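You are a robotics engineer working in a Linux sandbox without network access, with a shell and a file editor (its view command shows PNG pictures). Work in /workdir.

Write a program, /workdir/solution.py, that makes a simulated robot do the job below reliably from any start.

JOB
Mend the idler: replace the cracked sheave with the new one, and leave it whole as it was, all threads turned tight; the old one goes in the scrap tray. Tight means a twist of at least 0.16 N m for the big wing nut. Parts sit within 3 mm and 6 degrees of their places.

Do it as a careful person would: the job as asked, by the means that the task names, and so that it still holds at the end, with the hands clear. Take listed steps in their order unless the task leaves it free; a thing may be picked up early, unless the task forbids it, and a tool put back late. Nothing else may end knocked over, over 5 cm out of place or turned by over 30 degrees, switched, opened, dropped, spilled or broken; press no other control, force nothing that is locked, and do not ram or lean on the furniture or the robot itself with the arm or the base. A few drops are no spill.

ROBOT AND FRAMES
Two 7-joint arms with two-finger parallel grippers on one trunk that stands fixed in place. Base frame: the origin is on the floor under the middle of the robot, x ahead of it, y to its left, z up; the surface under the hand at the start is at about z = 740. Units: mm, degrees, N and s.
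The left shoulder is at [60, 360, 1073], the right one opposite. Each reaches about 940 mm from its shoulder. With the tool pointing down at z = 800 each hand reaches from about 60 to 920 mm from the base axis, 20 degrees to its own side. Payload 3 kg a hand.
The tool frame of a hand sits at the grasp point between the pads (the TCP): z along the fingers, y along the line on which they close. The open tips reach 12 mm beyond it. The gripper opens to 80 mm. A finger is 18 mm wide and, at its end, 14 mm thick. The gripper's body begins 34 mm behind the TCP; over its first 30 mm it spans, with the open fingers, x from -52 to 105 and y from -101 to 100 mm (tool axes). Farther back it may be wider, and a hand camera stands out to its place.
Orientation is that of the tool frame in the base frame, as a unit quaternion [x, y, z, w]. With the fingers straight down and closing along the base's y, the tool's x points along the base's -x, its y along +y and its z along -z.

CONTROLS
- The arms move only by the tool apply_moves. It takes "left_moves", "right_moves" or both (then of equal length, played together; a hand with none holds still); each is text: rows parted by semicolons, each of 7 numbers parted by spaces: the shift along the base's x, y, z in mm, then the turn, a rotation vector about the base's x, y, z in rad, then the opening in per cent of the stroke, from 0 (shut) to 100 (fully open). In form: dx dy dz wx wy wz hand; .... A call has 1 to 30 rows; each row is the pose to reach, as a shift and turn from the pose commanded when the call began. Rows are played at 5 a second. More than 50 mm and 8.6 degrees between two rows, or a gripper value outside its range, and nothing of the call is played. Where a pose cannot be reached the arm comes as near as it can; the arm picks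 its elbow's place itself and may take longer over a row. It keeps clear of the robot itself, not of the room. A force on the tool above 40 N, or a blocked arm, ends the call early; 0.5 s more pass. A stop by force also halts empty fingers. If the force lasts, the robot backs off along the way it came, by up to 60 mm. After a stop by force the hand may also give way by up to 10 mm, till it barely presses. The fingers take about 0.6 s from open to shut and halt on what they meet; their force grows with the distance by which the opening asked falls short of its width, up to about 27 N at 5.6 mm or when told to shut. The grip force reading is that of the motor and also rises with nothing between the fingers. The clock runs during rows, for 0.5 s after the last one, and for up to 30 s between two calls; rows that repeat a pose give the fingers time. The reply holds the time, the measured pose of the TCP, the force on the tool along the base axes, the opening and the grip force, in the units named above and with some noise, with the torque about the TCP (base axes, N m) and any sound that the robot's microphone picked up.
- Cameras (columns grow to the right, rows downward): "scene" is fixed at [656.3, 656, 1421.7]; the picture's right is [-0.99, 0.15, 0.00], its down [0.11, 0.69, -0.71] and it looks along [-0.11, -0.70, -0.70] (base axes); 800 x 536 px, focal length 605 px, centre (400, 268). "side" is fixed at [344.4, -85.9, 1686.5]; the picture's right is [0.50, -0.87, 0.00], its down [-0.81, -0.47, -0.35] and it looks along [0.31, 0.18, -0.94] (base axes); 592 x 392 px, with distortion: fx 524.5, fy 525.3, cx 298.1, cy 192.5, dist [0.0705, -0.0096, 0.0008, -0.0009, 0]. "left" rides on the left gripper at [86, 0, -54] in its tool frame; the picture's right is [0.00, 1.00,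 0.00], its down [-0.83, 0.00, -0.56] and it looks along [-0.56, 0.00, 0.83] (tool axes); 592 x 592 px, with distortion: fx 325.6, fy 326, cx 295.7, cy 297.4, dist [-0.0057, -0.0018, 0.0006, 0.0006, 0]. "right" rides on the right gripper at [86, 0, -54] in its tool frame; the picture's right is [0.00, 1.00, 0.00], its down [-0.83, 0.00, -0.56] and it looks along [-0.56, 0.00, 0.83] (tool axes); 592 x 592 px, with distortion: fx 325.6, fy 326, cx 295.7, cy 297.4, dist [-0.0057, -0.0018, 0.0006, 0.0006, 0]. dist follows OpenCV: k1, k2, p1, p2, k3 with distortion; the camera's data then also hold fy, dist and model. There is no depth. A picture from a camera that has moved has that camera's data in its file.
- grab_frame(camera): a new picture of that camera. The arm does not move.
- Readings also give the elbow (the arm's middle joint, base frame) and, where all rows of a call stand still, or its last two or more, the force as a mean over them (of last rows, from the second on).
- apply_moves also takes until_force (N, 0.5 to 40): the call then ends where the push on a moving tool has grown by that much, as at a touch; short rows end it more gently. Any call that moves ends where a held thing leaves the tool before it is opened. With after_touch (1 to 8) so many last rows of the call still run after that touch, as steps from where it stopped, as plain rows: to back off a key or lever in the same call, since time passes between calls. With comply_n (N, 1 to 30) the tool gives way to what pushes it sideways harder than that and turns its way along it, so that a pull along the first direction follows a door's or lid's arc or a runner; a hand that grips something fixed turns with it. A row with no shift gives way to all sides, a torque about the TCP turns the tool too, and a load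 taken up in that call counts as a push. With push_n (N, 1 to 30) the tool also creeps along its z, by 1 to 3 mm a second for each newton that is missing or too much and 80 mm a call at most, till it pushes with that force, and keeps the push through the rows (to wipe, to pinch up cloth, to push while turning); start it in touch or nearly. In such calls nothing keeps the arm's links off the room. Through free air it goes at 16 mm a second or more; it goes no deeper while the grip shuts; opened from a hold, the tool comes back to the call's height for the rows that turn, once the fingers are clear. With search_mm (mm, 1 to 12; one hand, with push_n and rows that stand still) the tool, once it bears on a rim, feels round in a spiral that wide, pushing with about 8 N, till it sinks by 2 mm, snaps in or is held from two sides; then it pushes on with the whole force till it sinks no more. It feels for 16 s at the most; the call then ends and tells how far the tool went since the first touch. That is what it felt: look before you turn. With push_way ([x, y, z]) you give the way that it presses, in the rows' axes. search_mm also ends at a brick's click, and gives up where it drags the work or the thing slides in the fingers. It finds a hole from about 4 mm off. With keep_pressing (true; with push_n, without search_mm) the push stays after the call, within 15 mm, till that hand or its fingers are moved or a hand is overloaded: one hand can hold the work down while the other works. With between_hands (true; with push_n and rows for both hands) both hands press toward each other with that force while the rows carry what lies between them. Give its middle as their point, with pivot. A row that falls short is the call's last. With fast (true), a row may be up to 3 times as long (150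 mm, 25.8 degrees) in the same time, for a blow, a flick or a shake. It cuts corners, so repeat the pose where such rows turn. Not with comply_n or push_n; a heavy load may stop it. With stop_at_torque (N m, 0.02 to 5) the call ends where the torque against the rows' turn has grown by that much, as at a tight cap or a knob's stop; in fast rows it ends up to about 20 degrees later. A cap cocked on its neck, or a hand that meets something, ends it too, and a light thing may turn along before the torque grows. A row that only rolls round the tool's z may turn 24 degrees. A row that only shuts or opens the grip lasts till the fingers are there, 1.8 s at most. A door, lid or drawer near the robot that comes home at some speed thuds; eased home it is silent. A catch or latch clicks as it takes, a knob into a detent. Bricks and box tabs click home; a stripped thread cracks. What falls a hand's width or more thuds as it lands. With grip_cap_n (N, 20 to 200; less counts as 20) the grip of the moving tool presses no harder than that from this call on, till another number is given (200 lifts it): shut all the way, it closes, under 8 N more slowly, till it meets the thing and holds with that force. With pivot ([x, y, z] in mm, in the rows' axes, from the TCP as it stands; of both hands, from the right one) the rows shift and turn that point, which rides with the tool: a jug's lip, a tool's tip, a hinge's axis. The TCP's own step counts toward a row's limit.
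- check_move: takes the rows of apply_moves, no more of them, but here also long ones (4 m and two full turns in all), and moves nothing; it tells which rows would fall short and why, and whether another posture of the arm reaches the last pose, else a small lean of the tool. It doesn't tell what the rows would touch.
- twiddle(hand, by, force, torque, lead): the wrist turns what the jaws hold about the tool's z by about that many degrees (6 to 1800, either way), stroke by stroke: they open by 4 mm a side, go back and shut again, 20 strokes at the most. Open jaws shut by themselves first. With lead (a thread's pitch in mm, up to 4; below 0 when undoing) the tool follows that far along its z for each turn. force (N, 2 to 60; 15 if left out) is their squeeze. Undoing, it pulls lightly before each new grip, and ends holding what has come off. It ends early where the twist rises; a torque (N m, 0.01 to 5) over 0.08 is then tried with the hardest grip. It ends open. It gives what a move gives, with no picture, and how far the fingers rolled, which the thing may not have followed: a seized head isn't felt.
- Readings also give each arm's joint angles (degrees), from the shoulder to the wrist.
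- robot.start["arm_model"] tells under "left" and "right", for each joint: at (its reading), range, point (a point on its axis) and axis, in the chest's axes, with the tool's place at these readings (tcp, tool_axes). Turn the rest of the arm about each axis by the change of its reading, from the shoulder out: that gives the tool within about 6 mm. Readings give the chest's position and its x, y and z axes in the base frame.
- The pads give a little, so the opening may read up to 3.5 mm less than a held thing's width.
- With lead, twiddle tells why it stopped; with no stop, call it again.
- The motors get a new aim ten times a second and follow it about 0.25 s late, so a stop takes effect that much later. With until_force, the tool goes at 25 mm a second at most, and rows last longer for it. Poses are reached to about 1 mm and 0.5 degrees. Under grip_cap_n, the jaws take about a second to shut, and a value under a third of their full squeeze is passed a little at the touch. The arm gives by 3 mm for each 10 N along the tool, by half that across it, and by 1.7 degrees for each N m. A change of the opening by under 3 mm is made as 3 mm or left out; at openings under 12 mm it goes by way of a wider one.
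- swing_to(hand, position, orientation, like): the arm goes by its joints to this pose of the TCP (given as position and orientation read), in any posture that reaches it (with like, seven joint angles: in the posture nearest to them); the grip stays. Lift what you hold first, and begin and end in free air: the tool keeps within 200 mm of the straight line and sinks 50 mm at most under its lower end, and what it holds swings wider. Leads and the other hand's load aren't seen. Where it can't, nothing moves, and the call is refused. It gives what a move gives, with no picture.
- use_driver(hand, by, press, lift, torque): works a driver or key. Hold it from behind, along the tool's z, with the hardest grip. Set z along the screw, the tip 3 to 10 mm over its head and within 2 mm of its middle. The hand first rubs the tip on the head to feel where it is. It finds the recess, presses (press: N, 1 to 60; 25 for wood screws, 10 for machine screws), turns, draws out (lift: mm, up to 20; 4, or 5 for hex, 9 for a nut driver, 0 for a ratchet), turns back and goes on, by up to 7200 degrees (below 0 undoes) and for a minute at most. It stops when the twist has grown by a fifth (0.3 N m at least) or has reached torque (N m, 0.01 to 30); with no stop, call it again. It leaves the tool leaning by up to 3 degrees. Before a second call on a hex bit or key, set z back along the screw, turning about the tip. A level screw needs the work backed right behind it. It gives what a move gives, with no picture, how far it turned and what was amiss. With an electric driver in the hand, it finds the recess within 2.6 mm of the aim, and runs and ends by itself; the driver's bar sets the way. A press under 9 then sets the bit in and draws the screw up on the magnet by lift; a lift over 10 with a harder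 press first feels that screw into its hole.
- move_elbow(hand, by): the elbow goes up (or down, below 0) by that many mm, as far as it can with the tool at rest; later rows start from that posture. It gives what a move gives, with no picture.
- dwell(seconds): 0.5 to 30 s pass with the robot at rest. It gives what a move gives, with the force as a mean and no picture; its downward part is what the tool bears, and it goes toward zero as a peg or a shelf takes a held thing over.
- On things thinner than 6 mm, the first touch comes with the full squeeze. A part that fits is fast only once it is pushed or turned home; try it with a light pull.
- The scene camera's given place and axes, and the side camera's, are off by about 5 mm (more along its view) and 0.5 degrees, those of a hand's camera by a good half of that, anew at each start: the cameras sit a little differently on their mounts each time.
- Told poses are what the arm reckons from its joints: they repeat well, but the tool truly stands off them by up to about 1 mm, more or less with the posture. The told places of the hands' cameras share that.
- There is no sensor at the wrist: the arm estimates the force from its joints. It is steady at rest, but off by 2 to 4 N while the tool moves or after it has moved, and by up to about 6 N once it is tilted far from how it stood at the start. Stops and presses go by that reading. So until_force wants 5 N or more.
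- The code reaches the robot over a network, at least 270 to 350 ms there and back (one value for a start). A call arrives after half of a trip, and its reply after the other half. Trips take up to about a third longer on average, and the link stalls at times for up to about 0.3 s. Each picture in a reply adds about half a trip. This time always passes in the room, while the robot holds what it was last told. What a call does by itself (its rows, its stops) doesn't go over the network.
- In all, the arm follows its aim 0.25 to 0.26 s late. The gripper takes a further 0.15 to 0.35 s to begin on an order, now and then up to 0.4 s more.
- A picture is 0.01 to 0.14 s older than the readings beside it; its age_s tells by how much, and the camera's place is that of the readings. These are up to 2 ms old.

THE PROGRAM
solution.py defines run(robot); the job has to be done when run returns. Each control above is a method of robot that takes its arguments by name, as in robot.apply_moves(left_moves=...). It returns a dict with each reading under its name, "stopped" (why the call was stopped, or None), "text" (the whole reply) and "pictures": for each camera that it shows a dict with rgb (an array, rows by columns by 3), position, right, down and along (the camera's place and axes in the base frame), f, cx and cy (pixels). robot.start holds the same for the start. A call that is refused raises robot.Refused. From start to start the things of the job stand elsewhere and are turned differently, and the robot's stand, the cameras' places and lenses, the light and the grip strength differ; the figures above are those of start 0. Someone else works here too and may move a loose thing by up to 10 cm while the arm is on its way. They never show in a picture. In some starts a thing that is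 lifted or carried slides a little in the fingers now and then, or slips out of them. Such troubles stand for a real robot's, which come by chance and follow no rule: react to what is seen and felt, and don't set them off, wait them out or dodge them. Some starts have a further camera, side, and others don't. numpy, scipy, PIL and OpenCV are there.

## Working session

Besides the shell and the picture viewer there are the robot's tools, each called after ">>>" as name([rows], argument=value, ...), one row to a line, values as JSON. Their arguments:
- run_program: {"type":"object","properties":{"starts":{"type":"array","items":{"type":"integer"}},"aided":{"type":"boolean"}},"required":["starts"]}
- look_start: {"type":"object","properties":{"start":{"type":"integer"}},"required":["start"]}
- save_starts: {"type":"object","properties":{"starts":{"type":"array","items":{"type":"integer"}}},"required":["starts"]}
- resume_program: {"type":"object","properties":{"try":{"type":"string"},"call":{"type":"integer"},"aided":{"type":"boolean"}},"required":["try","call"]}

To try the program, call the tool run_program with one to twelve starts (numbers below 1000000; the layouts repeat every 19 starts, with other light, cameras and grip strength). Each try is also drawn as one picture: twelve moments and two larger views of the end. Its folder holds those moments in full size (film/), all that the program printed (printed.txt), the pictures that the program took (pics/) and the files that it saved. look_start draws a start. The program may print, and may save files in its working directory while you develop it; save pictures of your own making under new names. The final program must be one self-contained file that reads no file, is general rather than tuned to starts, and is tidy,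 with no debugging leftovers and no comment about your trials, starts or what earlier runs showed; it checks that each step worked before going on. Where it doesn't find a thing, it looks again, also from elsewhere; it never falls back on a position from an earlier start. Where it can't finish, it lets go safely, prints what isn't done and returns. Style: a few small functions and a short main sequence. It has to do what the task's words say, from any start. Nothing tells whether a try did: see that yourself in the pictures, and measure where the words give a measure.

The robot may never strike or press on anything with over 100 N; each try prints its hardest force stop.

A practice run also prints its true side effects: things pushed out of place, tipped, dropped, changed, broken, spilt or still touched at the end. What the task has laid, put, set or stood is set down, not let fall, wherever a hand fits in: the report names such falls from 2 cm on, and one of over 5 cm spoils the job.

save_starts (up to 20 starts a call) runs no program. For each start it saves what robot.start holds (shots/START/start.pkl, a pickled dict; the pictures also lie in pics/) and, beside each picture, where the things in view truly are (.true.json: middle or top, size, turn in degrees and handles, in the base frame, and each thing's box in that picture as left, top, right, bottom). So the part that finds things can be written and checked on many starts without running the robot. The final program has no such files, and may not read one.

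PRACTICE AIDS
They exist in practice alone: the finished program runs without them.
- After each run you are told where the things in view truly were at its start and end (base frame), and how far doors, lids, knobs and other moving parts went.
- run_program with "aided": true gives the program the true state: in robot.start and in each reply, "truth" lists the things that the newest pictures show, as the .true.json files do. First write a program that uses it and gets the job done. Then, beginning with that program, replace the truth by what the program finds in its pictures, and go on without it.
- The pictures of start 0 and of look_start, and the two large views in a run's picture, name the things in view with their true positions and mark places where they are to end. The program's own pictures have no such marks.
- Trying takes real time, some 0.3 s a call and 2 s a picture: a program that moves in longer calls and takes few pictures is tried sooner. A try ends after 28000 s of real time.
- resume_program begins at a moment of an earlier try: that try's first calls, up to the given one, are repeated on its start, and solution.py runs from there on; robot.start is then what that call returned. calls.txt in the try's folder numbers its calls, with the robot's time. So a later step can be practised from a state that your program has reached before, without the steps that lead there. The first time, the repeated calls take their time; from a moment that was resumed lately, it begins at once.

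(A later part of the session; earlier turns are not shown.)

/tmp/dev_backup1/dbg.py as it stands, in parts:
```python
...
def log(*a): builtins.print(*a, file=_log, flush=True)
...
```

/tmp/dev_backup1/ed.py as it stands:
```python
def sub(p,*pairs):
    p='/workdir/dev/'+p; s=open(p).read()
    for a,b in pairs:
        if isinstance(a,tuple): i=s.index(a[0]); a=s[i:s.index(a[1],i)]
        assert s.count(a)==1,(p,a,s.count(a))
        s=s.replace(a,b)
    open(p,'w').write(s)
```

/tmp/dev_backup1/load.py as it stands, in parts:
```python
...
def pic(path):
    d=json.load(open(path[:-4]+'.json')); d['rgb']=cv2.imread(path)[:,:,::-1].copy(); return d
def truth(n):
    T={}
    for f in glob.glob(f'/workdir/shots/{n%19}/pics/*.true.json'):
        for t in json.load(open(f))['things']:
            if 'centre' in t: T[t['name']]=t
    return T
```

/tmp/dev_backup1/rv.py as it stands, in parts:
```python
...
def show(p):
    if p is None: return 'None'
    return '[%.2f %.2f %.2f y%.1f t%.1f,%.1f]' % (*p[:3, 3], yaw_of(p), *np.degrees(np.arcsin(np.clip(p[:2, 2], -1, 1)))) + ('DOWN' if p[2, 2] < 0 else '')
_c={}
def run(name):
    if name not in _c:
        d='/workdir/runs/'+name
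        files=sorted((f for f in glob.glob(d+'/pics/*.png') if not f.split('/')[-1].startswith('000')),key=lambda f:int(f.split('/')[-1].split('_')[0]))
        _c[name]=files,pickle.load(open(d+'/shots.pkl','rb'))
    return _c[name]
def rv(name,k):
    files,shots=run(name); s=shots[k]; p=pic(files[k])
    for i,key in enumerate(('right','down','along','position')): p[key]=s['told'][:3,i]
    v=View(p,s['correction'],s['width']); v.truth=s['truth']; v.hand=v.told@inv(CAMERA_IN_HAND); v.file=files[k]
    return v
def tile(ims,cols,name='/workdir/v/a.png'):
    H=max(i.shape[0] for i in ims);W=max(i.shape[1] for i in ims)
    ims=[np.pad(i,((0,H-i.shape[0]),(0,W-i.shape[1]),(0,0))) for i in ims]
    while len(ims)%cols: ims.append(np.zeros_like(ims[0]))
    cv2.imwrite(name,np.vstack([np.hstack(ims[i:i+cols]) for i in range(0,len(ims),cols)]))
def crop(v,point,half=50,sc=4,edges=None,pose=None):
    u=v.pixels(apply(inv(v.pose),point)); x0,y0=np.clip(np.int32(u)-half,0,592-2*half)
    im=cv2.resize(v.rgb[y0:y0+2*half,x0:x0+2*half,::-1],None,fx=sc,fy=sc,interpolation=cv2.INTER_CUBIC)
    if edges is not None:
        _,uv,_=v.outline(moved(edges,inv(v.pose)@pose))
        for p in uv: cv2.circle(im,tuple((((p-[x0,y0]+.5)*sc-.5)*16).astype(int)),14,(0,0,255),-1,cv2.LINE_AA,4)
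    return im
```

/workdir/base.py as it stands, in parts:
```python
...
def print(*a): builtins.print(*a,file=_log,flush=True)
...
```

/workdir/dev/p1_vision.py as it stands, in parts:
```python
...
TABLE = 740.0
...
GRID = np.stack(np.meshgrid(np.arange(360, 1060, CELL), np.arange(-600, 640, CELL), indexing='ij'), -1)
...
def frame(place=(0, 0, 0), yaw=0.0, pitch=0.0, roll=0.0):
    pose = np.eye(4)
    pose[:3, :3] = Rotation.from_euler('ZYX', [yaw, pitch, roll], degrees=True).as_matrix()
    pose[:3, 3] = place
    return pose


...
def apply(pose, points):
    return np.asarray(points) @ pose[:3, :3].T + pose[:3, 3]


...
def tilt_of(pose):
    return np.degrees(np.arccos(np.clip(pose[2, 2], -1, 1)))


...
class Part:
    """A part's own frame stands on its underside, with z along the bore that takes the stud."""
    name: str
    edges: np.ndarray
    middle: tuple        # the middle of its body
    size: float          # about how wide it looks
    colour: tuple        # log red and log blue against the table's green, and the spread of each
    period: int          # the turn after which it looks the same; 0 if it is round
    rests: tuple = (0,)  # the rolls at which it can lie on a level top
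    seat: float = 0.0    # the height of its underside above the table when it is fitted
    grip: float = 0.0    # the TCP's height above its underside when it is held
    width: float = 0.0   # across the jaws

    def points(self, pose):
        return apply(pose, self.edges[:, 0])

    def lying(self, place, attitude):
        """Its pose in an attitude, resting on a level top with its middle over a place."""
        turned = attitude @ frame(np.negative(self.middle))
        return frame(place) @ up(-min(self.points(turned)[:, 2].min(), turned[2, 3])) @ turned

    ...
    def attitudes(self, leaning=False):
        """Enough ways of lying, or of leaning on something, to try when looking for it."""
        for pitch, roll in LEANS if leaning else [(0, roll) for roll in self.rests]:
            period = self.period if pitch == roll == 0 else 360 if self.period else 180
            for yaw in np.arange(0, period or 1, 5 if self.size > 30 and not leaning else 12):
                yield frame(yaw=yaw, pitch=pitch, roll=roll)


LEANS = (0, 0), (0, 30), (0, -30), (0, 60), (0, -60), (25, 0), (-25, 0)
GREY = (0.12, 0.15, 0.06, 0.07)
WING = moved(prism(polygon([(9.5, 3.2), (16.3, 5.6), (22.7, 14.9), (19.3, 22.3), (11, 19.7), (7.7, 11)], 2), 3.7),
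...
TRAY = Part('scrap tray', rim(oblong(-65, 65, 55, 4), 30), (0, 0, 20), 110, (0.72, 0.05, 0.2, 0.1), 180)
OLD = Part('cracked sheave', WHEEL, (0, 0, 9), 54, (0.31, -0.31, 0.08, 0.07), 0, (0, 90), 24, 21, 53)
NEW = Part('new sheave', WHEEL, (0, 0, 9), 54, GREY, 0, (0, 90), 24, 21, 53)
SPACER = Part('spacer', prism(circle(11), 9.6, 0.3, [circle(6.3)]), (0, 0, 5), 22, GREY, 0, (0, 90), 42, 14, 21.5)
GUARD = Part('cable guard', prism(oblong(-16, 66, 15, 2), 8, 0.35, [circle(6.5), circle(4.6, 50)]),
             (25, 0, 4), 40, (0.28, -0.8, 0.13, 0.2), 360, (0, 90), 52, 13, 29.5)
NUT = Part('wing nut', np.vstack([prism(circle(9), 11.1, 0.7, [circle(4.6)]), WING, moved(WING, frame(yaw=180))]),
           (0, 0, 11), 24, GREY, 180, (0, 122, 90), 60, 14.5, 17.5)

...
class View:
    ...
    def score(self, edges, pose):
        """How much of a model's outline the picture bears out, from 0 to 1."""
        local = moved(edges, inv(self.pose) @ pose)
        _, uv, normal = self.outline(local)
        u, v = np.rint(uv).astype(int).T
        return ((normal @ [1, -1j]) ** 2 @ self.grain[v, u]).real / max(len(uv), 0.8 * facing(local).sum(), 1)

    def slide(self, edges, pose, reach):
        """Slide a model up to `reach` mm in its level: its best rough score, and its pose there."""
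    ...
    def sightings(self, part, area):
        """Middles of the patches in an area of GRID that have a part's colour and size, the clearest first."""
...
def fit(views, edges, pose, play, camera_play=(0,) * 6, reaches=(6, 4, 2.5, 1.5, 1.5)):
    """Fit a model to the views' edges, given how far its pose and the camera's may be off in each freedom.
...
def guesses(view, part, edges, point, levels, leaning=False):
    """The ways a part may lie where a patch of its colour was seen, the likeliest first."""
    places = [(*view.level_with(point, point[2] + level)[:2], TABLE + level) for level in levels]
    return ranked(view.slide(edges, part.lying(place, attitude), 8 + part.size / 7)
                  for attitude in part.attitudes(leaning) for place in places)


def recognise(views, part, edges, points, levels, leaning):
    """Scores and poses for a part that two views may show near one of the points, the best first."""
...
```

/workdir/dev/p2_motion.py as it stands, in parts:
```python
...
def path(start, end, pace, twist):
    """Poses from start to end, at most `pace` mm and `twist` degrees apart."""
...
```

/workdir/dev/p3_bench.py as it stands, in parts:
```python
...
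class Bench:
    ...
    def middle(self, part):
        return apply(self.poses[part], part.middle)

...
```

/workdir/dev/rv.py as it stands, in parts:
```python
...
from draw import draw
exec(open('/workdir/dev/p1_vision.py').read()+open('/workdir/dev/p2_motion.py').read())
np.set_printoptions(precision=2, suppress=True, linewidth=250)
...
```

View /workdir/v/a.png

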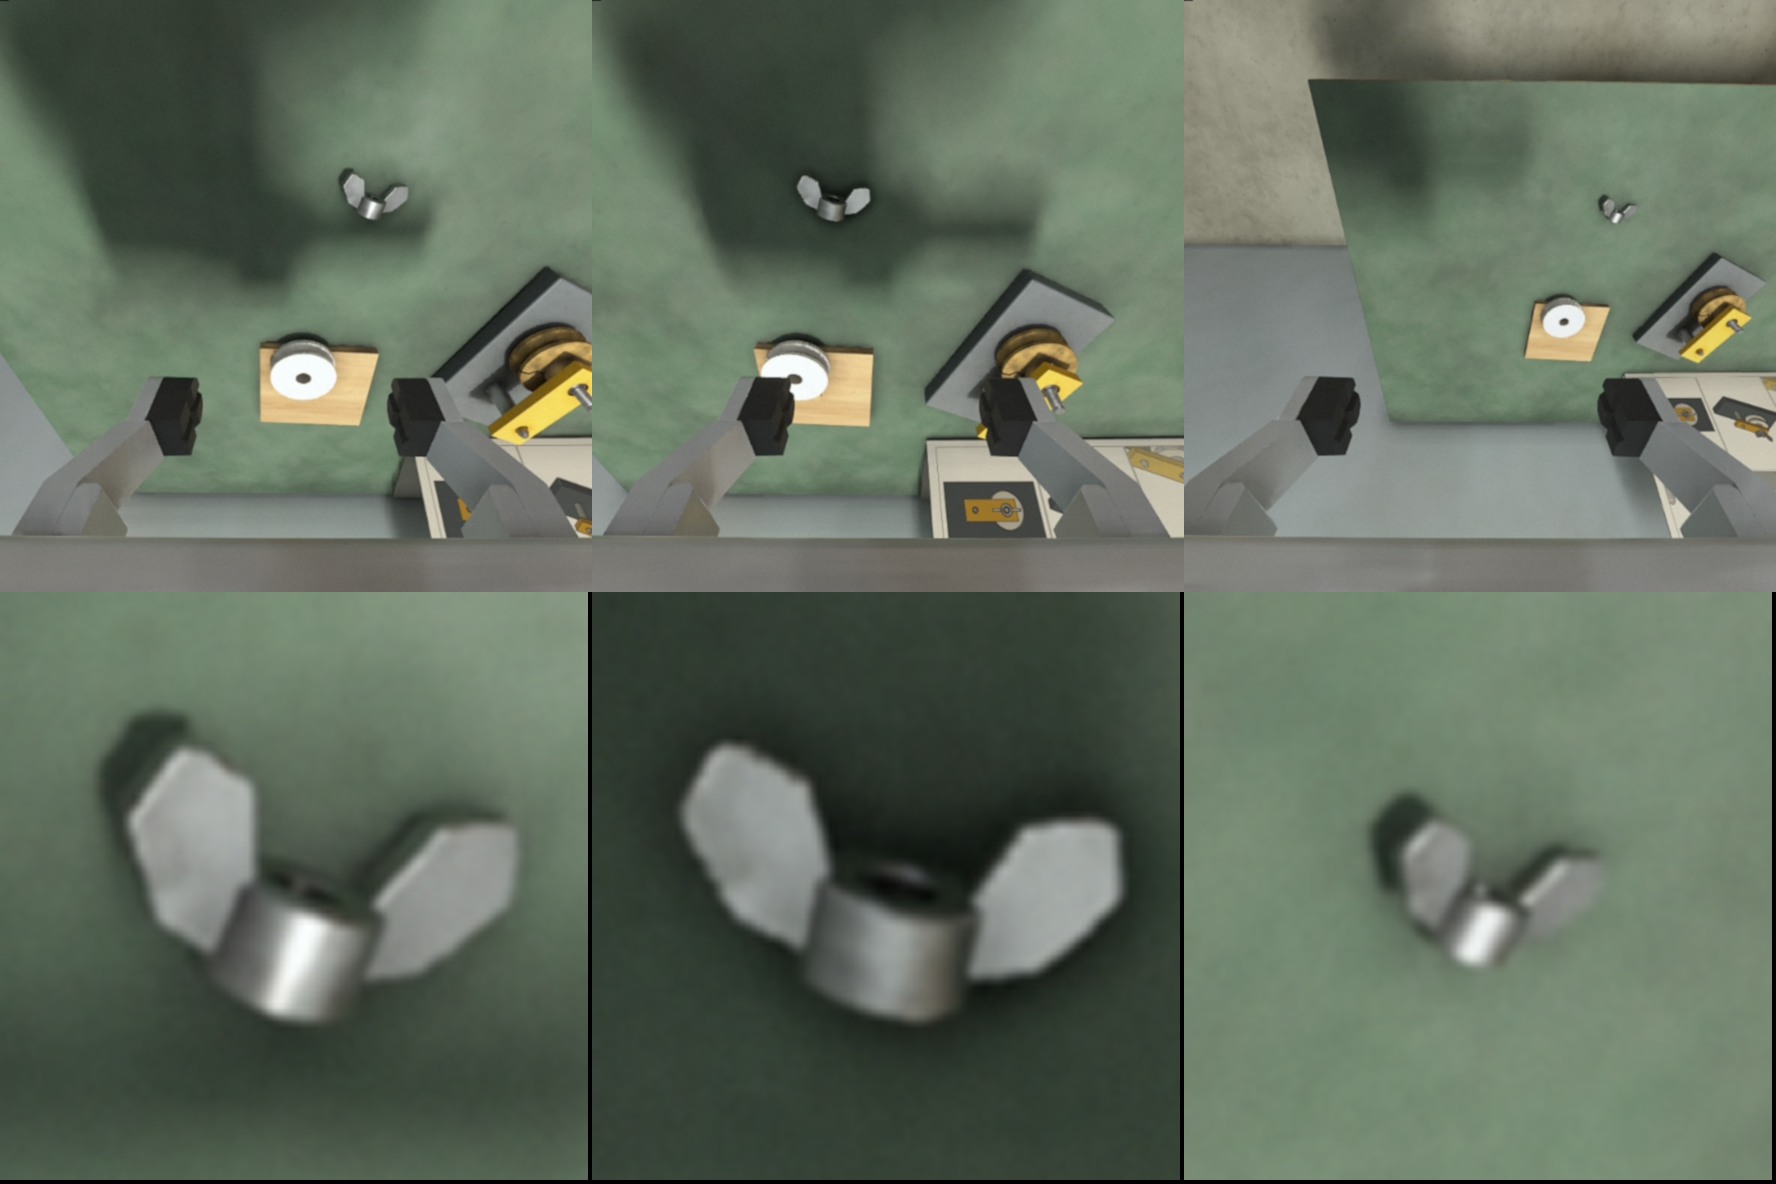

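```bash
cd /workdir && export PYTHONPATH=$PYTHONPATH:/workdir/dev && cat > /tmp/a.py <<'E'
from rv import *
n='028_start20'
vs=[rv(n,k) for k in (42,43,44)]
c=np.array(vs[0].truth['big wing nut']['centre'])
hint=np.r_[621.4-25,-124+40,751]
near=norm(GRID-hint[:2],axis=2)<130
points=[hint]+vs[0].sightings(NUT,near)[:6]
for p in points:
    print('point',p)
    for s,g in guesses(vs[0],NUT,NUT.edges,p,(0,16))[:5]: print('   %.2f'%s,show(g),'tilt %.0f'%tilt_of(g))
for yaw in (74,254):
  for roll in (90,122):
    g=NUT.lying((599,-78,740),frame(yaw=yaw,roll=roll))
    print(yaw,roll,[round(v.slide(NUT.edges,g,5)[0],2) for v in vs], [round(v.score(NUT.edges,g),2) for v in vs])
    s,p=fit(vs[:2],NUT.edges,g,(5,5,5,8,8,8)); print('  fit %.2f'%s,show(p),tilt_of(p))
    if yaw==254 or 1: globals()['p%d_%d'%(yaw,roll)]=p
tile([crop(v,c,49,6,NUT.edges,p) for p in (p74_90,p254_90) for v in vs],3)
for p in vs[2].sightings(NUT,np.ones(GRID.shape[:2],bool))[:8]:
    s,g=guesses(vs[2],NUT,NUT.edges,p,(0,))[0]; print(p,'%.2f'%s,show(g))
E
python3 /tmp/a.py
```

```text
point [596.4 -84.  751. ]
   0.23 [598.02 -95.48 748.99 y-147.4 t-24.0,66.0] tilt 90
   0.23 [593.54 -91.14 740.00 y96.0 t0.0,0.0] tilt 0
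   0.22 [608.29 -81.68 748.99 y-90.0 t-72.0,18.0] tilt 90
   0.21 [594.40 -94.76 748.99 y-169.0 t-12.0,78.0] tilt 90
   0.21 [583.91 -91.94 769.25 y-108.0 t53.8,-15.2]DOWN tilt 122
point [604. -78. 751.]
   0.23 [597.05 -95.19 748.99 y-147.4 t-24.0,66.0] tilt 90
   0.23 [592.97 -97.45 764.99 y-147.4 t-24.0,66.0] tilt 90
   0.21 [602.34 -60.45 753.25 y144.0 t-29.9,-43.3]DOWN tilt 122
   0.21 [594.86 -95.90 748.99 y-169.0 t-12.0,78.0] tilt 90
   0.21 [595.41 -65.57 769.25 y144.0 t-29.9,-43.3]DOWN tilt 122
point [ 716. -114.  751.]
   0.23 [720.65 -108.81 753.25 y48.0 t-39.1,34.6]DOWN tilt 122
   0.22 [706.07 -111.87 769.25 y48.0 t-39.1,34.6]DOWN tilt 122
   0.18 [719.51 -111.81 753.25 y60.0 t-47.3,25.1]DOWN tilt 122
   0.18 [707.22 -110.30 769.25 y60.0 t-47.3,25.1]DOWN tilt 122
   0.17 [705.72 -113.08 769.25 y72.0 t-53.8,15.2]DOWN tilt 122
point [720. -74. 751.]
   0.20 [720.04 -89.54 769.25 y60.0 t-47.3,25.1]DOWN tilt 122
   0.20 [734.94 -87.81 753.25 y60.0 t-47.3,25.1]DOWN tilt 122
   0.19 [738.01 -81.45 753.25 y72.0 t-53.8,15.2]DOWN tilt 122
   0.19 [723.11 -85.47 769.25 y72.0 t-53.8,15.2]DOWN tilt 122
   0.18 [723.52 -85.85 769.25 y84.0 t-57.5,5.1]DOWN tilt 122
74 90 [np.float64(0.13), np.float64(0.13), np.float64(0.13)] [np.float64(0.05), np.float64(0.16), np.float64(0.01)]
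  fit 0.14 [588.04 -73.50 748.81 y-141.1 t70.2,-19.2]DOWN 94.64861874178062
74 122 [np.float64(0.13), np.float64(0.19), np.float64(0.1)] [np.float64(0.01), np.float64(0.14), np.float64(-0.07)]
  fit 0.10 [592.14 -75.37 751.57 y-104.4 t46.7,-11.0]DOWN 131.20663017339666
254 90 [np.float64(0.22), np.float64(0.37), np.float64(0.11)] [np.float64(0.21), np.float64(0.39), np.float64(0.18)]
  fit 0.46 [609.49 -80.01 750.24 y7.2 t-74.3,14.7]DOWN 95.51661353135992
254 122 [np.float64(0.16), np.float64(0.32), np.float64(0.1)] [np.float64(0.19), np.float64(0.25), np.float64(0.1)]
  fit 0.27 [609.03 -78.83 754.35 y64.5 t-58.5,8.0]DOWN 120.25168430575587
[ 868. -436.  751.] 0.13 [881.72 -425.24 748.99 y-14.0 t-12.0,-78.0]
[602. -78. 751.] 0.19 [589.35 -94.09 753.25 y-60.0 t47.3,25.1]DOWN
[ 866. -466.  751.] 0.17 [870.96 -482.52 748.99 y159.1 t36.0,54.0]
[866.  26. 751.] 0.18 [853.32 26.93 753.25 y-72.0 t53.8,15.2]DOWN
[764.  46. 751.] 0.23 [784.30 46.93 753.25 y72.0 t-53.8,15.2]DOWN
[ 722. -120.  751.] 0.19 [723.25 -117.12 753.25 y108.0 t-53.8,-15.2]DOWN
[704.  48. 751.] 0.17 [693.06 51.91 753.25 y-60.0 t47.3,25.1]DOWN
[776.   0. 751.] 0.20 [795.51 6.76 753.25 y60.0 t-47.3,25.1]DOWN
```

View /workdir/v/a.png

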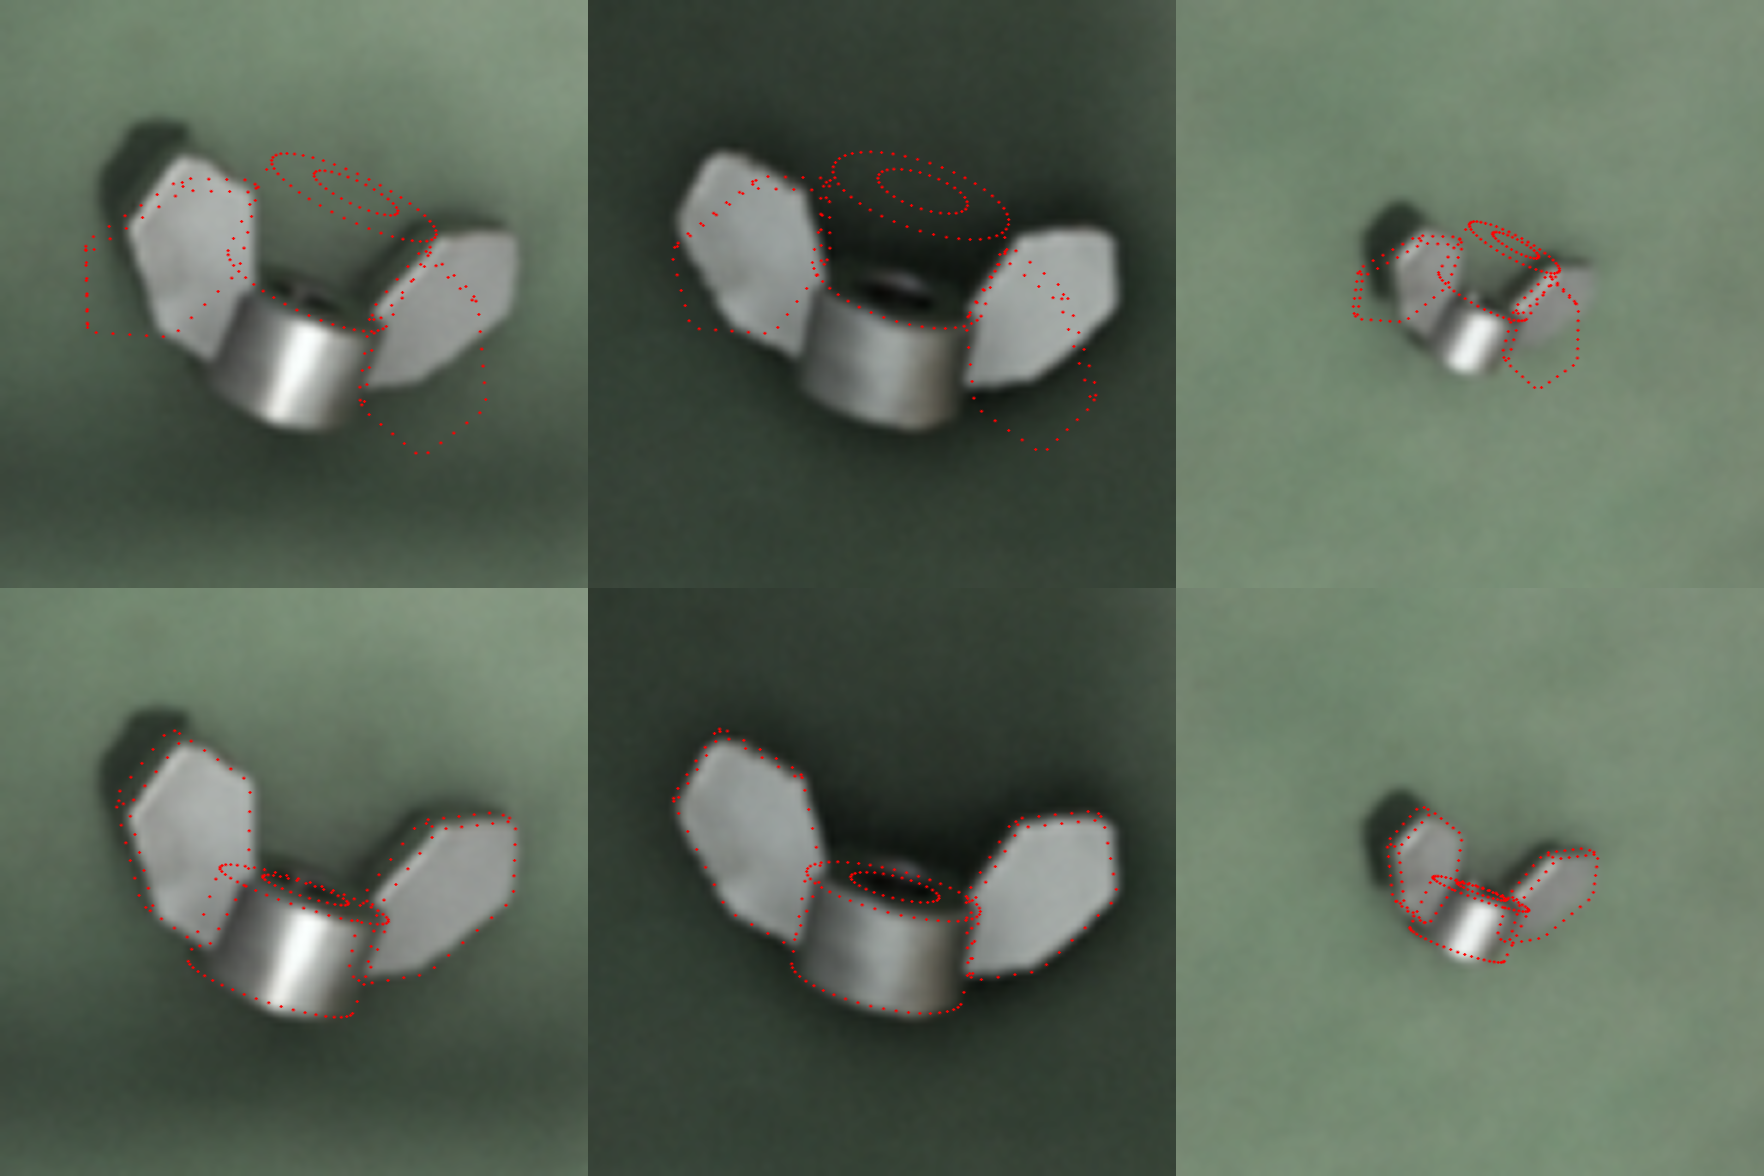

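```bash
cd /workdir && nproc && free -g | head -2 && for d in runs/0*; do n=$(grep -c '^find wing nut.*err' $d/log.txt 2>/dev/null); [ "${n:-0}" -gt 0 ] && echo -n "$(basename $d):$n "; done; echo; for d in runs/0*; do n=$(grep '^find wing nut' $d/log.txt 2>/dev/null | grep -vc err); [ "${n:-0}" -gt 2 ] && echo -n "$(basename $d):$n "; done
```

```text
2
               total        used        free      shared  buff/cache   available
Mem:               3           0           3           0           0           3
013_start3:1 013_start4:9 013_start5:1 013_start6:1 016_start10:1 016_start7:2 016_start8:1 016_start9:1 017_start11:2 017_start12:1 017_start13:9 017_start14:1 017_start15:12 017_start16:1 018_start0:23 018_start1:25 018_start17:21 018_start18:20 021_start1:31 021_start2:136 021_start3:25 021_start4:43 026_start12:12 026_start15:22 026_start2:13 026_start4:50 026_start7:22 026_start9:17 028_start12:26 028_start20:39 028_start28:26 028_start9:26 
027_start36:19 
```

```bash
cd /workdir && export PYTHONPATH=$PYTHONPATH:/workdir/dev && cat dev/ed.py && cat > dev/bench2.py <<'E'
# benchmark of the search for a loose part on recorded pairs of views, against the truth
import re,time,sys,os
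os.environ['OMP_NUM_THREADS']=os.environ['OPENBLAS_NUM_THREADS']='1'
from multiprocessing import Pool
from rv import *
import rv as R
cv2.setNumThreads(1)
NAMES={'wing nut':'big wing nut','spacer':'idler spacer','cable guard':'yellow cable guard','new sheave':'sheave','cracked sheave':'cracked sheave'}
PARTS={p.name:p for p in (NUT,SPACER,GUARD,OLD,NEW)}
def cases(patterns,name):
    for pattern in patterns:
      for d in sorted(glob.glob('/workdir/runs/'+pattern)):
        last=None; seen=set()
        for l in open(d+'/log.txt'):
            m=re.match(r'  pic (\d+) . \[(\S+) (\S+) (\S+)',l)
            if m: last=int(m[1]); at=np.array([float(m[2]),float(m[3])])
            m=re.match(r'find (.*?) (-?\d\.\d\d) \[.*err',l)
            if m and m[1]==name and last not in seen:
                seen.add(last); yield d.split('/')[-1],last,name,at-[25,40]
def one(c):
    run_,k,name,hint=c; part=PARTS[name]
    vs=[rv(run_,j) for j in (k-1,k)]
    t=vs[1].truth[NAMES[name]]; true=np.array(t['centre'])
    hint=np.r_[hint,TABLE+part.middle[2]]
    near=norm(GRID-hint[:2],axis=2)<130
    points=[hint]+vs[0].sightings(part,near)[:3 if part.size>30 else 6]
    t0=time.time(); res=R.recognise(vs,part,part.edges,points,(0,16),False); t0=time.time()-t0
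    good=[(s,p) for s,p in res if p is not None and norm(apply(p,part.middle)-true)<6 and abs(tilt_of(p)-t['tilt'])<22]
    bad=[(s,p) for s,p in res if p is not None and not(norm(apply(p,part.middle)-true)<6 and abs(tilt_of(p)-t['tilt'])<22)]
    return dict(run=run_,k=k,away=norm((true-hint)[:2]),z=true[2],ttilt=t['tilt'],good=good[0][0] if good else 0,tilt=tilt_of(good[0][1]) if good else -1,
                bad=bad[0][0] if bad else 0,baddist=norm(apply(bad[0][1],part.middle)-true) if bad else -1,time=t0)
if __name__=='__main__':
    cs=list(cases(sys.argv[3:],sys.argv[2])); print(len(cs),flush=True)
    with Pool(2) as p: out=p.map(one,cs,1)
    pickle.dump(out,open('/tmp/b2_%s.pkl'%sys.argv[1],'wb'))
E
cat > dev/b2sum.py <<'E'
import pickle,sys,numpy as np
for tag in sys.argv[1:]:
    o=pickle.load(open('/tmp/b2_%s.pkl'%tag,'rb'))
    pos=[r for r in o if r['away']<100 and r['z']<775]; neg=[r for r in o if r['away']>140]
    print(tag,'pos',len(pos),'neg',len(neg),'time %.1f'%np.mean([r['time'] for r in o]))
    for lo,hi in ((0,20),(20,80),(80,105),(105,140),(140,181)):
        g=[r for r in pos if lo<=r['ttilt']<hi]
        if g: print('  tilt',lo,hi,'n',len(g),'found',sum(r['good']>max(0.37,r['bad']) for r in g),'wrong',sum(r['bad']>max(0.37,r['good']) for r in g),'good pct',np.round(np.percentile([r['good'] for r in g],[0,5,25,50,100]),2),'est tilt',np.round(np.percentile([r['tilt'] for r in g if r['good']>0.37] or [0],[0,5,50,95,100])))
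    print('  far bad top',np.round(sorted([r['bad'] for r in o if r['baddist']>25])[-12:],2))
    if len(sys.argv)==2:
        for r in pos:
            if not r['good']>max(0.37,r['bad']): print('   ',{k:(round(float(v),2) if not isinstance(v,str) else v) for k,v in r.items()})
E
time timeout 570 python3 dev/bench2.py base 'wing nut' '018*' '021*' '026*' '028*'; python3 dev/b2sum.py base
```

```text
def sub(p,*pairs):
    p='/workdir/dev/'+p; s=open(p).read()
    for a,b in pairs:
        if isinstance(a,tuple): i=s.index(a[0]); a=s[i:s.index(a[1],i)]
        assert s.count(a)==1,(p,a,s.count(a))
        s=s.replace(a,b)
    open(p,'w').write(s)
497
base pos 425 neg 54 time 1.8
  tilt 0 20 n 93 found 93 wrong 0 good pct [0.45 0.51 0.53 0.55 0.6 ] est tilt [ 0.  0.  1.  3. 10.]
  tilt 80 105 n 246 found 189 wrong 3 good pct [0.   0.   0.43 0.49 0.62] est tilt [ 76.  82.  91. 100. 110.]
  tilt 105 140 n 85 found 67 wrong 2 good pct [0.   0.   0.4  0.46 0.57] est tilt [107. 114. 122. 123. 123.]
  tilt 140 181 n 1 found 0 wrong 1 good pct [0. 0. 0. 0. 0.] est tilt [0. 0. 0. 0. 0.]
  far bad top [0.39 0.39 0.39 0.4  0.4  0.4  0.4  0.4  0.41 0.41 0.41 0.43]
    {'run': '018_start0', 'k': 60.0, 'away': 40.62, 'z': 749.0, 'ttilt': 90.0, 'good': 0.0, 'tilt': -1.0, 'bad': 0.35, 'baddist': 75.0, 'time': 1.9}
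    {'run': '021_start2', 'k': 74.0, 'away': 3.49, 'z': 749.0, 'ttilt': 90.0, 'good': 0.0, 'tilt': -1.0, 'bad': 0.3, 'baddist': 8.46, 'time': 1.8}
    {'run': '021_start2', 'k': 116.0, 'away': 94.74, 'z': 749.0, 'ttilt': 90.0, 'good': 0.0, 'tilt': -1.0, 'bad': 0.36, 'baddist': 83.82, 'time': 1.6}
    {'run': '021_start2', 'k': 141.0, 'away': 86.35, 'z': 749.0, 'ttilt': 90.0, 'good': 0.0, 'tilt': -1.0, 'bad': 0.43, 'baddist': 82.37, 'time': 2.3}
    {'run': '021_start2', 'k': 177.0, 'away': 62.14, 'z': 749.0, 'ttilt': 90.0, 'good': 0.36, 'tilt': 87.41, 'bad': 0.25, 'baddist': 8.49, 'time': 1.77}
    {'run': '021_start2', 'k': 210.0, 'away': 1.35, 'z': 749.0, 'ttilt': 90.0, 'good': 0.0, 'tilt': -1.0, 'bad': 0.28, 'baddist': 8.18, 'time': 1.82}
    {'run': '021_start2', 'k': 216.0, 'away': 0.99, 'z': 749.0, 'ttilt': 90.0, 'good': 0.0, 'tilt': -1.0, 'bad': 0.32, 'baddist': 108.38, 'time': 1.75}
    {'run': '021_start2', 'k': 249.0, 'away': 51.42, 'z': 751.0, 'ttilt': 180.0, 'good': 0.0, 'tilt': -1.0, 'bad': 0.45, 'baddist': 9.65, 'time': 1.81}
    {'run': '021_start2', 'k': 288.0, 'away': 89.28, 'z': 749.0, 'ttilt': 90.0, 'good': 0.33, 'tilt': 90.71, 'bad': 0.24, 'baddist': 73.33, 'time': 1.5}
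    {'run': '021_start4', 'k': 51.0, 'away': 33.42, 'z': 749.0, 'ttilt': 90.0, 'good': 0.0, 'tilt': -1.0, 'bad': 0.36, 'baddist': 91.12, 'time': 1.97}
    {'run': '026_start4', 'k': 52.0, 'away': 63.15, 'z': 749.0, 'ttilt': 90.0, 'good': 0.0, 'tilt': -1.0, 'bad': 0.33, 'baddist': 51.0, 'time': 2.04}
    {'run': '026_start4', 'k': 93.0, 'away': 5.6, 'z': 748.0, 'ttilt': 122.0, 'good': 0.35, 'tilt': 114.19, 'bad': 0.36, 'baddist': 113.92, 'time': 1.95}
    {'run': '028_start12', 'k': 28.0, 'away': 3.11, 'z': 749.0, 'ttilt': 90.0, 'good': 0.0, 'tilt': -1.0, 'bad': 0.15, 'baddist': 100.96, 'time': 1.62}
    {'run': '028_start12', 'k': 31.0, 'away': 2.1, 'z': 749.0, 'ttilt': 90.0, 'good': 0.0, 'tilt': -1.0, 'bad': 0.19, 'baddist': 99.36, 'time': 1.55}
    {'run': '028_start12', 'k': 34.0, 'away': 1.7, 'z': 749.0, 'ttilt': 90.0, 'good': 0.0, 'tilt': -1.0, 'bad': 0.24, 'baddist': 105.64, 'time': 1.82}
    {'run': '028_start12', 'k': 37.0, 'away': 7.87, 'z': 749.0, 'ttilt': 90.0, 'good': 0.0, 'tilt': -1.0, 'bad': 0.19, 'baddist': 69.8, 'time': 1.73}
    {'run': '028_start12', 'k': 40.0, 'away': 7.75, 'z': 749.0, 'ttilt': 90.0, 'good': 0.0, 'tilt': -1.0, 'bad': 0.22, 'baddist': 114.17, 'time': 1.95}
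    {'run': '028_start12', 'k': 43.0, 'away': 4.18, 'z': 748.0, 'ttilt': 122.0, 'good': 0.0, 'tilt': -1.0, 'bad': 0.17, 'baddist': 81.37, 'time': 1.73}
    {'run': '028_start12', 'k': 45.0, 'away': 2.92, 'z': 749.0, 'ttilt': 90.0, 'good': 0.0, 'tilt': -1.0, 'bad': 0.21, 'baddist': 86.46, 'time': 1.41}
    {'run': '028_start12', 'k': 48.0, 'away': 0.92, 'z': 749.0, 'ttilt': 90.0, 'good': 0.0, 'tilt': -1.0, 'bad': 0.28, 'baddist': 72.75, 'time': 2.02}
    {'run': '028_start12', 'k': 51.0, 'away': 3.74, 'z': 748.0, 'ttilt': 122.0, 'good': 0.0, 'tilt': -1.0, 'bad': 0.25, 'baddist': 104.71, 'time': 1.52}
    {'run': '028_start12', 'k': 53.0, 'away': 3.26, 'z': 749.0, 'ttilt': 90.0, 'good': 0.0, 'tilt': -1.0, 'bad': 0.01, 'baddist': 10.61, 'time': 0.47}
    {'run': '028_start12', 'k': 56.0, 'away': 2.92, 'z': 749.0, 'ttilt': 90.0, 'good': 0.0, 'tilt': -1.0, 'bad': 0.14, 'baddist': 100.03, 'time': 0.95}
    {'run': '028_start12', 'k': 67.0, 'away': 8.22, 'z': 748.0, 'ttilt': 122.0, 'good': 0.0, 'tilt': -1.0, 'bad': 0.16, 'baddist': 79.51, 'time': 1.85}
    {'run': '028_start12', 'k': 69.0, 'away': 3.3, 'z': 749.0, 'ttilt': 90.0, 'good': 0.0, 'tilt': -1.0, 'bad': 0.21, 'baddist': 102.45, 'time': 1.74}
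    {'run': '028_start12', 'k': 72.0, 'away': 3.36, 'z': 749.0, 'ttilt': 90.0, 'good': 0.0, 'tilt': -1.0, 'bad': 0.0, 'baddist': 8.66, 'time': 0.49}
    {'run': '028_start12', 'k': 75.0, 'away': 8.78, 'z': 749.0, 'ttilt': 90.0, 'good': 0.0, 'tilt': -1.0, 'bad': 0.28, 'baddist': 84.21, 'time': 1.64}
    {'run': '028_start12', 'k': 78.0, 'away': 5.06, 'z': 749.0, 'ttilt': 90.0, 'good': 0.0, 'tilt': -1.0, 'bad': 0.27, 'baddist': 72.15, 'time': 1.6}
    {'run': '028_start12', 'k': 81.0, 'away': 2.81, 'z': 749.0, 'ttilt': 90.0, 'good': 0.0, 'tilt': -1.0, 'bad': 0.27, 'baddist': 80.12, 'time': 1.88}
    {'run': '028_start12', 'k': 84.0, 'away': 2.24, 'z': 749.0, 'ttilt': 90.0, 'good': 0.0, 'tilt': -1.0, 'bad': 0.2, 'baddist': 83.91, 'time': 1.42}
    {'run': '028_start12', 'k': 87.0, 'away': 6.94, 'z': 749.0, 'ttilt': 90.0, 'good': 0.0, 'tilt': -1.0, 'bad': 0.21, 'baddist': 85.75, 'time': 2.02}
    {'run': '028_start12', 'k': 90.0, 'away': 7.5, 'z': 749.0, 'ttilt': 90.0, 'good': 0.0, 'tilt': -1.0, 'bad': 0.2, 'baddist': 103.75, 'time': 1.79}
    {'run': '028_start20', 'k': 43.0, 'away': 6.44, 'z': 749.0, 'ttilt': 90.0, 'good': 0.0, 'tilt': -1.0, 'bad': 0.28, 'baddist': 9.94, 'time': 1.56}
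    {'run': '028_start28', 'k': 34.0, 'away': 2.06, 'z': 749.0, 'ttilt': 90.0, 'good': 0.0, 'tilt': -1.0, 'bad': 0.16, 'baddist': 79.42, 'time': 1.57}
    {'run': '028_start28', 'k': 37.0, 'away': 7.53, 'z': 749.0, 'ttilt': 90.0, 'good': 0.0, 'tilt': -1.0, 'bad': 0.27, 'baddist': 103.6, 'time': 1.67}
    {'run': '028_start28', 'k': 40.0, 'away': 10.11, 'z': 748.0, 'ttilt': 122.0, 'good': 0.0, 'tilt': -1.0, 'bad': 0.24, 'baddist': 96.61, 'time': 2.29}
    {'run': '028_start28', 'k': 42.0, 'away': 3.18, 'z': 749.0, 'ttilt': 90.0, 'good': 0.0, 'tilt': -1.0, 'bad': 0.23, 'baddist': 80.19, 'time': 1.7}
    {'run': '028_start28', 'k': 45.0, 'away': 2.53, 'z': 748.0, 'ttilt': 122.0, 'good': 0.0, 'tilt': -1.0, 'bad': 0.27, 'baddist': 79.72, 'time': 2.06}
    {'run': '028_start28', 'k': 47.0, 'away': 9.7, 'z': 748.0, 'ttilt': 122.0, 'good': 0.0, 'tilt': -1.0, 'bad': 0.48, 'baddist': 8.74, 'time': 1.71}
    {'run': '028_start28', 'k': 49.0, 'away': 3.34, 'z': 749.0, 'ttilt': 90.0, 'good': 0.0, 'tilt': -1.0, 'bad': 0.28, 'baddist': 104.87, 'time': 2.16}
    {'run': '028_start28', 'k': 52.0, 'away': 6.94, 'z': 749.0, 'ttilt': 90.0, 'good': 0.0, 'tilt': -1.0, 'bad': 0.09, 'baddist': 118.58, 'time': 0.98}
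    {'run': '028_start28', 'k': 55.0, 'away': 3.1, 'z': 748.0, 'ttilt': 122.0, 'good': 0.0, 'tilt': -1.0, 'bad': 0.24, 'baddist': 76.31, 'time': 1.83}
    {'run': '028_start28', 'k': 57.0, 'away': 7.47, 'z': 748.0, 'ttilt': 122.0, 'good': 0.0, 'tilt': -1.0, 'bad': 0.23, 'baddist': 86.0, 'time': 1.76}
    {'run': '028_start28', 'k': 59.0, 'away': 2.42, 'z': 749.0, 'ttilt': 90.0, 'good': 0.48, 'tilt': 110.17, 'bad': 0.49, 'baddist': 5.08, 'time': 1.64}
    {'run': '028_start28', 'k': 62.0, 'away': 7.2, 'z': 748.0, 'ttilt': 122.0, 'good': 0.0, 'tilt': -1.0, 'bad': 0.01, 'baddist': 8.54, 'time': 0.49}
    {'run': '028_start28', 'k': 64.0, 'away': 1.35, 'z': 749.0, 'ttilt': 90.0, 'good': 0.0, 'tilt': -1.0, 'bad': 0.21, 'baddist': 83.3, 'time': 1.63}
    {'run': '028_start28', 'k': 67.0, 'away': 3.03, 'z': 749.0, 'ttilt': 90.0, 'good': 0.0, 'tilt': -1.0, 'bad': 0.24, 'baddist': 83.17, 'time': 2.23}
    {'run': '028_start28', 'k': 70.0, 'away': 8.27, 'z': 749.0, 'ttilt': 90.0, 'good': 0.0, 'tilt': -1.0, 'bad': 0.17, 'baddist': 108.07, 'time': 1.56}
    {'run': '028_start28', 'k': 73.0, 'away': 3.99, 'z': 749.0, 'ttilt': 90.0, 'good': 0.0, 'tilt': -1.0, 'bad': 0.19, 'baddist': 91.86, 'time': 1.69}
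    {'run': '028_start28', 'k': 76.0, 'away': 6.39, 'z': 749.0, 'ttilt': 90.0, 'good': 0.0, 'tilt': -1.0, 'bad': 0.25, 'baddist': 102.08, 'time': 2.21}
    {'run': '028_start28', 'k': 79.0, 'away': 4.2, 'z': 749.0, 'ttilt': 90.0, 'good': 0.0, 'tilt': -1.0, 'bad': 0.18, 'baddist': 87.14, 'time': 1.64}
    {'run': '028_start28', 'k': 82.0, 'away': 8.86, 'z': 748.0, 'ttilt': 122.0, 'good': 0.0, 'tilt': -1.0, 'bad': 0.18, 'baddist': 125.68, 'time': 1.65}
    {'run': '028_start28', 'k': 84.0, 'away': 1.41, 'z': 749.0, 'ttilt': 90.0, 'good': 0.0, 'tilt': -1.0, 'bad': 0.26, 'baddist': 81.12, 'time': 1.53}
    {'run': '028_start28', 'k': 87.0, 'away': 3.7, 'z': 749.0, 'ttilt': 90.0, 'good': 0.0, 'tilt': -1.0, 'bad': 0.01, 'baddist': 9.06, 'time': 0.52}
    {'run': '028_start9', 'k': 28.0, 'away': 3.45, 'z': 749.0, 'ttilt': 90.0, 'good': 0.0, 'tilt': -1.0, 'bad': 0.17, 'baddist': 103.87, 'time': 1.64}
    {'run': '028_start9', 'k': 31.0, 'away': 2.02, 'z': 748.0, 'ttilt': 122.0, 'good': 0.0, 'tilt': -1.0, 'bad': 0.25, 'baddist': 97.9, 'time': 1.63}
    {'run': '028_start9', 'k': 33.0, 'away': 3.24, 'z': 749.0, 'ttilt': 90.0, 'good': 0.0, 'tilt': -1.0, 'bad': 0.01, 'baddist': 23.39, 'time': 0.52}
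    {'run': '028_start9', 'k': 36.0, 'away': 2.98, 'z': 748.0, 'ttilt': 122.0, 'good': 0.0, 'tilt': -1.0, 'bad': 0.23, 'baddist': 84.36, 'time': 1.78}
    {'run': '028_start9', 'k': 38.0, 'away': 7.52, 'z': 748.0, 'ttilt': 122.0, 'good': 0.38, 'tilt': 106.89, 'bad': 0.53, 'baddist': 7.35, 'time': 1.72}
    {'run': '028_start9', 'k': 40.0, 'away': 2.34, 'z': 749.0, 'ttilt': 90.0, 'good': 0.0, 'tilt': -1.0, 'bad': 0.16, 'baddist': 130.09, 'time': 1.55}
    {'run': '028_start9', 'k': 43.0, 'away': 1.26, 'z': 748.0, 'ttilt': 122.0, 'good': 0.0, 'tilt': -1.0, 'bad': 0.09, 'baddist': 120.01, 'time': 1.44}
    {'run': '028_start9', 'k': 45.0, 'away': 6.35, 'z': 748.0, 'ttilt': 122.0, 'good': 0.0, 'tilt': -1.0, 'bad': 0.01, 'baddist': 21.19, 'time': 0.51}
    {'run': '028_start9', 'k': 50.0, 'away': 6.17, 'z': 749.0, 'ttilt': 90.0, 'good': 0.0, 'tilt': -1.0, 'bad': 0.48, 'baddist': 9.17, 'time': 1.69}
    {'run': '028_start9', 'k': 53.0, 'away': 4.36, 'z': 749.0, 'ttilt': 90.0, 'good': 0.0, 'tilt': -1.0, 'bad': 0.02, 'baddist': 28.18, 'time': 0.52}
    {'run': '028_start9', 'k': 56.0, 'away': 6.44, 'z': 748.0, 'ttilt': 122.0, 'good': 0.0, 'tilt': -1.0, 'bad': 0.09, 'baddist': 110.93, 'time': 1.03}
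    {'run': '028_start9', 'k': 58.0, 'away': 2.01, 'z': 749.0, 'ttilt': 90.0, 'good': 0.0, 'tilt': -1.0, 'bad': 0.23, 'baddist': 85.64, 'time': 2.07}
    {'run': '028_start9', 'k': 61.0, 'away': 8.06, 'z': 749.0, 'ttilt': 90.0, 'good': 0.0, 'tilt': -1.0, 'bad': 0.16, 'baddist': 117.42, 'time': 1.52}
    {'run': '028_start9', 'k': 64.0, 'away': 6.64, 'z': 749.0, 'ttilt': 90.0, 'good': 0.0, 'tilt': -1.0, 'bad': 0.22, 'baddist': 87.73, 'time': 1.64}
    {'run': '028_start9', 'k': 67.0, 'away': 7.32, 'z': 748.0, 'ttilt': 122.0, 'good': 0.0, 'tilt': -1.0, 'bad': 0.24, 'baddist': 110.19, 'time': 2.21}
    {'run': '028_start9', 'k': 69.0, 'away': 3.67, 'z': 749.0, 'ttilt': 90.0, 'good': 0.0, 'tilt': -1.0, 'bad': 0.23, 'baddist': 78.09, 'time': 1.77}
    {'run': '028_start9', 'k': 72.0, 'away': 8.22, 'z': 749.0, 'ttilt': 90.0, 'good': 0.0, 'tilt': -1.0, 'bad': 0.27, 'baddist': 81.78, 'time': 1.91}
    {'run': '028_start9', 'k': 75.0, 'away': 1.91, 'z': 749.0, 'ttilt': 90.0, 'good': 0.0, 'tilt': -1.0, 'bad': 0.19, 'baddist': 101.03, 'time': 1.47}
    {'run': '028_start9', 'k': 78.0, 'away': 3.61, 'z': 749.0, 'ttilt': 90.0, 'good': 0.0, 'tilt': -1.0, 'bad': 0.19, 'baddist': 87.9, 'time': 1.66}
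    {'run': '028_start9', 'k': 81.0, 'away': 4.97, 'z': 749.0, 'ttilt': 90.0, 'good': 0.0, 'tilt': -1.0, 'bad': 0.27, 'baddist': 100.08, 'time': 1.67}
    {'run': '028_start9', 'k': 84.0, 'away': 7.16, 'z': 749.0, 'ttilt': 90.0, 'good': 0.0, 'tilt': -1.0, 'bad': 0.02, 'baddist': 16.69, 'time': 0.5}
    {'run': '028_start9', 'k': 87.0, 'away': 5.61, 'z': 749.0, 'ttilt': 90.0, 'good': 0.0, 'tilt': -1.0, 'bad': 0.24, 'baddist': 100.39, 'time': 1.58}
real	8m5.963s
user	16m0.115s
sys	0m1.144s
```

```bash
cd /workdir && export PYTHONPATH=$PYTHONPATH:/workdir/dev && cat dev/load.py | head -20 && python3 - <<'E'
from ed import sub
sub('rv.py',("        _c[name]=files,pickle.load(open(d+'/shots.pkl','rb'))\n","""        shots=pickle.load(open(d+'/shots.pkl','rb'))
        if len(files)!=len(shots):
            it=iter(files); files=[]
            for s in shots:
                for f in it:
                    if abs(np.array(pic(f,False)['position'])-s['told'][:3,3]).max()<0.051: files.append(f); break
        _c[name]=files,shots
"""))
sub('b2sum.py',("print('   ',{k:(round(float(v),2) if not isinstance(v,str) else v) for k,v in r.items()})","print('   %(run)s %(k)d away %(away).0f ttilt %(ttilt)d good %(good).2f tilt %(tilt).0f bad %(bad).2f at %(baddist).0f'%r)"))
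E
ls runs/028_start9/pics | head -4; cat runs/028_start9/pics/$(ls runs/028_start9/pics | grep json | sed -n 20p) | head -c 500
```

```text
import json,cv2,numpy as np,glob,pickle
def pic(path):
    d=json.load(open(path[:-4]+'.json')); d['rgb']=cv2.imread(path)[:,:,::-1].copy(); return d
def truth(n):
    T={}
    for f in glob.glob(f'/workdir/shots/{n%19}/pics/*.true.json'):
        for t in json.load(open(f))['things']:
            if 'centre' in t: T[t['name']]=t
    return T
000_left.json
000_left.png
000_right.json
000_right.png
{"position": [646.5, 43.1, 916.0], "right": [-0.9404, -0.3399, 0.0005], "down": [-0.2807, 0.7776, 0.5627], "along": [-0.1916, 0.529, -0.8267], "f": 325.6, "cx": 295.7, "cy": 297.4, "fy": 326.0, "dist": [-0.0057, -0.0018, 0.0006, 0.0006, 0], "model": "radial", "age_s": 0.042}
```

```bash
cd /workdir && export PYTHONPATH=$PYTHONPATH:/workdir/dev && cp -r dev /tmp/dev_028 && python3 - <<'E'
from ed import sub
sub('load.py',("def pic(path):\n    d=json.load(open(path[:-4]+'.json')); d['rgb']=cv2.imread(path)[:,:,::-1].copy(); return d","def pic(path,rgb=True):\n    d=json.load(open(path[:-4]+'.json'))\n    if rgb: d['rgb']=cv2.imread(path)[:,:,::-1].copy()\n    return d"))
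sub('p1_vision.py',
("    rests: tuple = (0,)  # the rolls at which it can lie on a level top\n","    rests: tuple = ()    # the pitches and rolls, other than upright, at which it can lie on a level top\n"),
("for pitch, roll in LEANS if leaning else [(0, roll) for roll in self.rests]:","for pitch, roll in ((0, 0), *(LEANS if leaning else self.rests)):"),
("LEANS = (0, 0), (0, 30), (0, -30), (0, 60), (0, -60), (25, 0), (-25, 0)\n","LEANS = (0, 30), (0, -30), (0, 60), (0, -60), (25, 0), (-25, 0)\nON_EDGE = (0, 90),\n"),
("0.08, 0.07), 0, (0, 90), 24","0.08, 0.07), 0, ON_EDGE, 24"),
("GREY, 0, (0, 90), 24","GREY, 0, ON_EDGE, 24"),
("GREY, 0, (0, 90), 42","GREY, 0, ON_EDGE, 42"),
("360, (0, 90), 52","360, ON_EDGE, 52"),
("180, (0, 122, 90), 60","180, ((0, 122), (0, 90), (16, 90), (-16, 90)), 60"),
)
E
time timeout 575 python3 dev/bench2.py v1 'wing nut' '021_start2' '026*' '028*'; python3 dev/b2sum.py v1
```

```text
332
v1 pos 277 neg 42 time 2.4
  tilt 0 20 n 57 found 56 wrong 0 good pct [0.   0.51 0.53 0.54 0.6 ] est tilt [ 0.  0.  1.  3. 10.]
  tilt 80 105 n 155 found 151 wrong 1 good pct [0.   0.42 0.45 0.49 0.59] est tilt [ 79.  85.  96.  99. 100.]
  tilt 105 140 n 64 found 63 wrong 0 good pct [0.35 0.4  0.46 0.47 0.57] est tilt [113. 114. 117. 123. 124.]
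  tilt 140 181 n 1 found 0 wrong 1 good pct [0. 0. 0. 0. 0.] est tilt [0. 0. 0. 0. 0.]
  far bad top [0.37 0.37 0.37 0.38 0.38 0.38 0.38 0.39 0.4  0.4  0.41 0.43]
   021_start2 116 away 95 ttilt 90 good 0.00 tilt -1 bad 0.36 at 84
   021_start2 141 away 86 ttilt 90 good 0.00 tilt -1 bad 0.43 at 82
   021_start2 249 away 51 ttilt 180 good 0.00 tilt -1 bad 0.45 at 10
   021_start2 288 away 89 ttilt 90 good 0.33 tilt 89 bad 0.24 at 73
   026_start12 32 away 76 ttilt 0 good 0.00 tilt -1 bad 0.34 at 135
   026_start4 52 away 63 ttilt 90 good 0.36 tilt 88 bad 0.33 at 51
   026_start4 93 away 6 ttilt 122 good 0.35 tilt 114 bad 0.36 at 114
real	7m7.756s
user	14m2.035s
sys	0m1.111s
```

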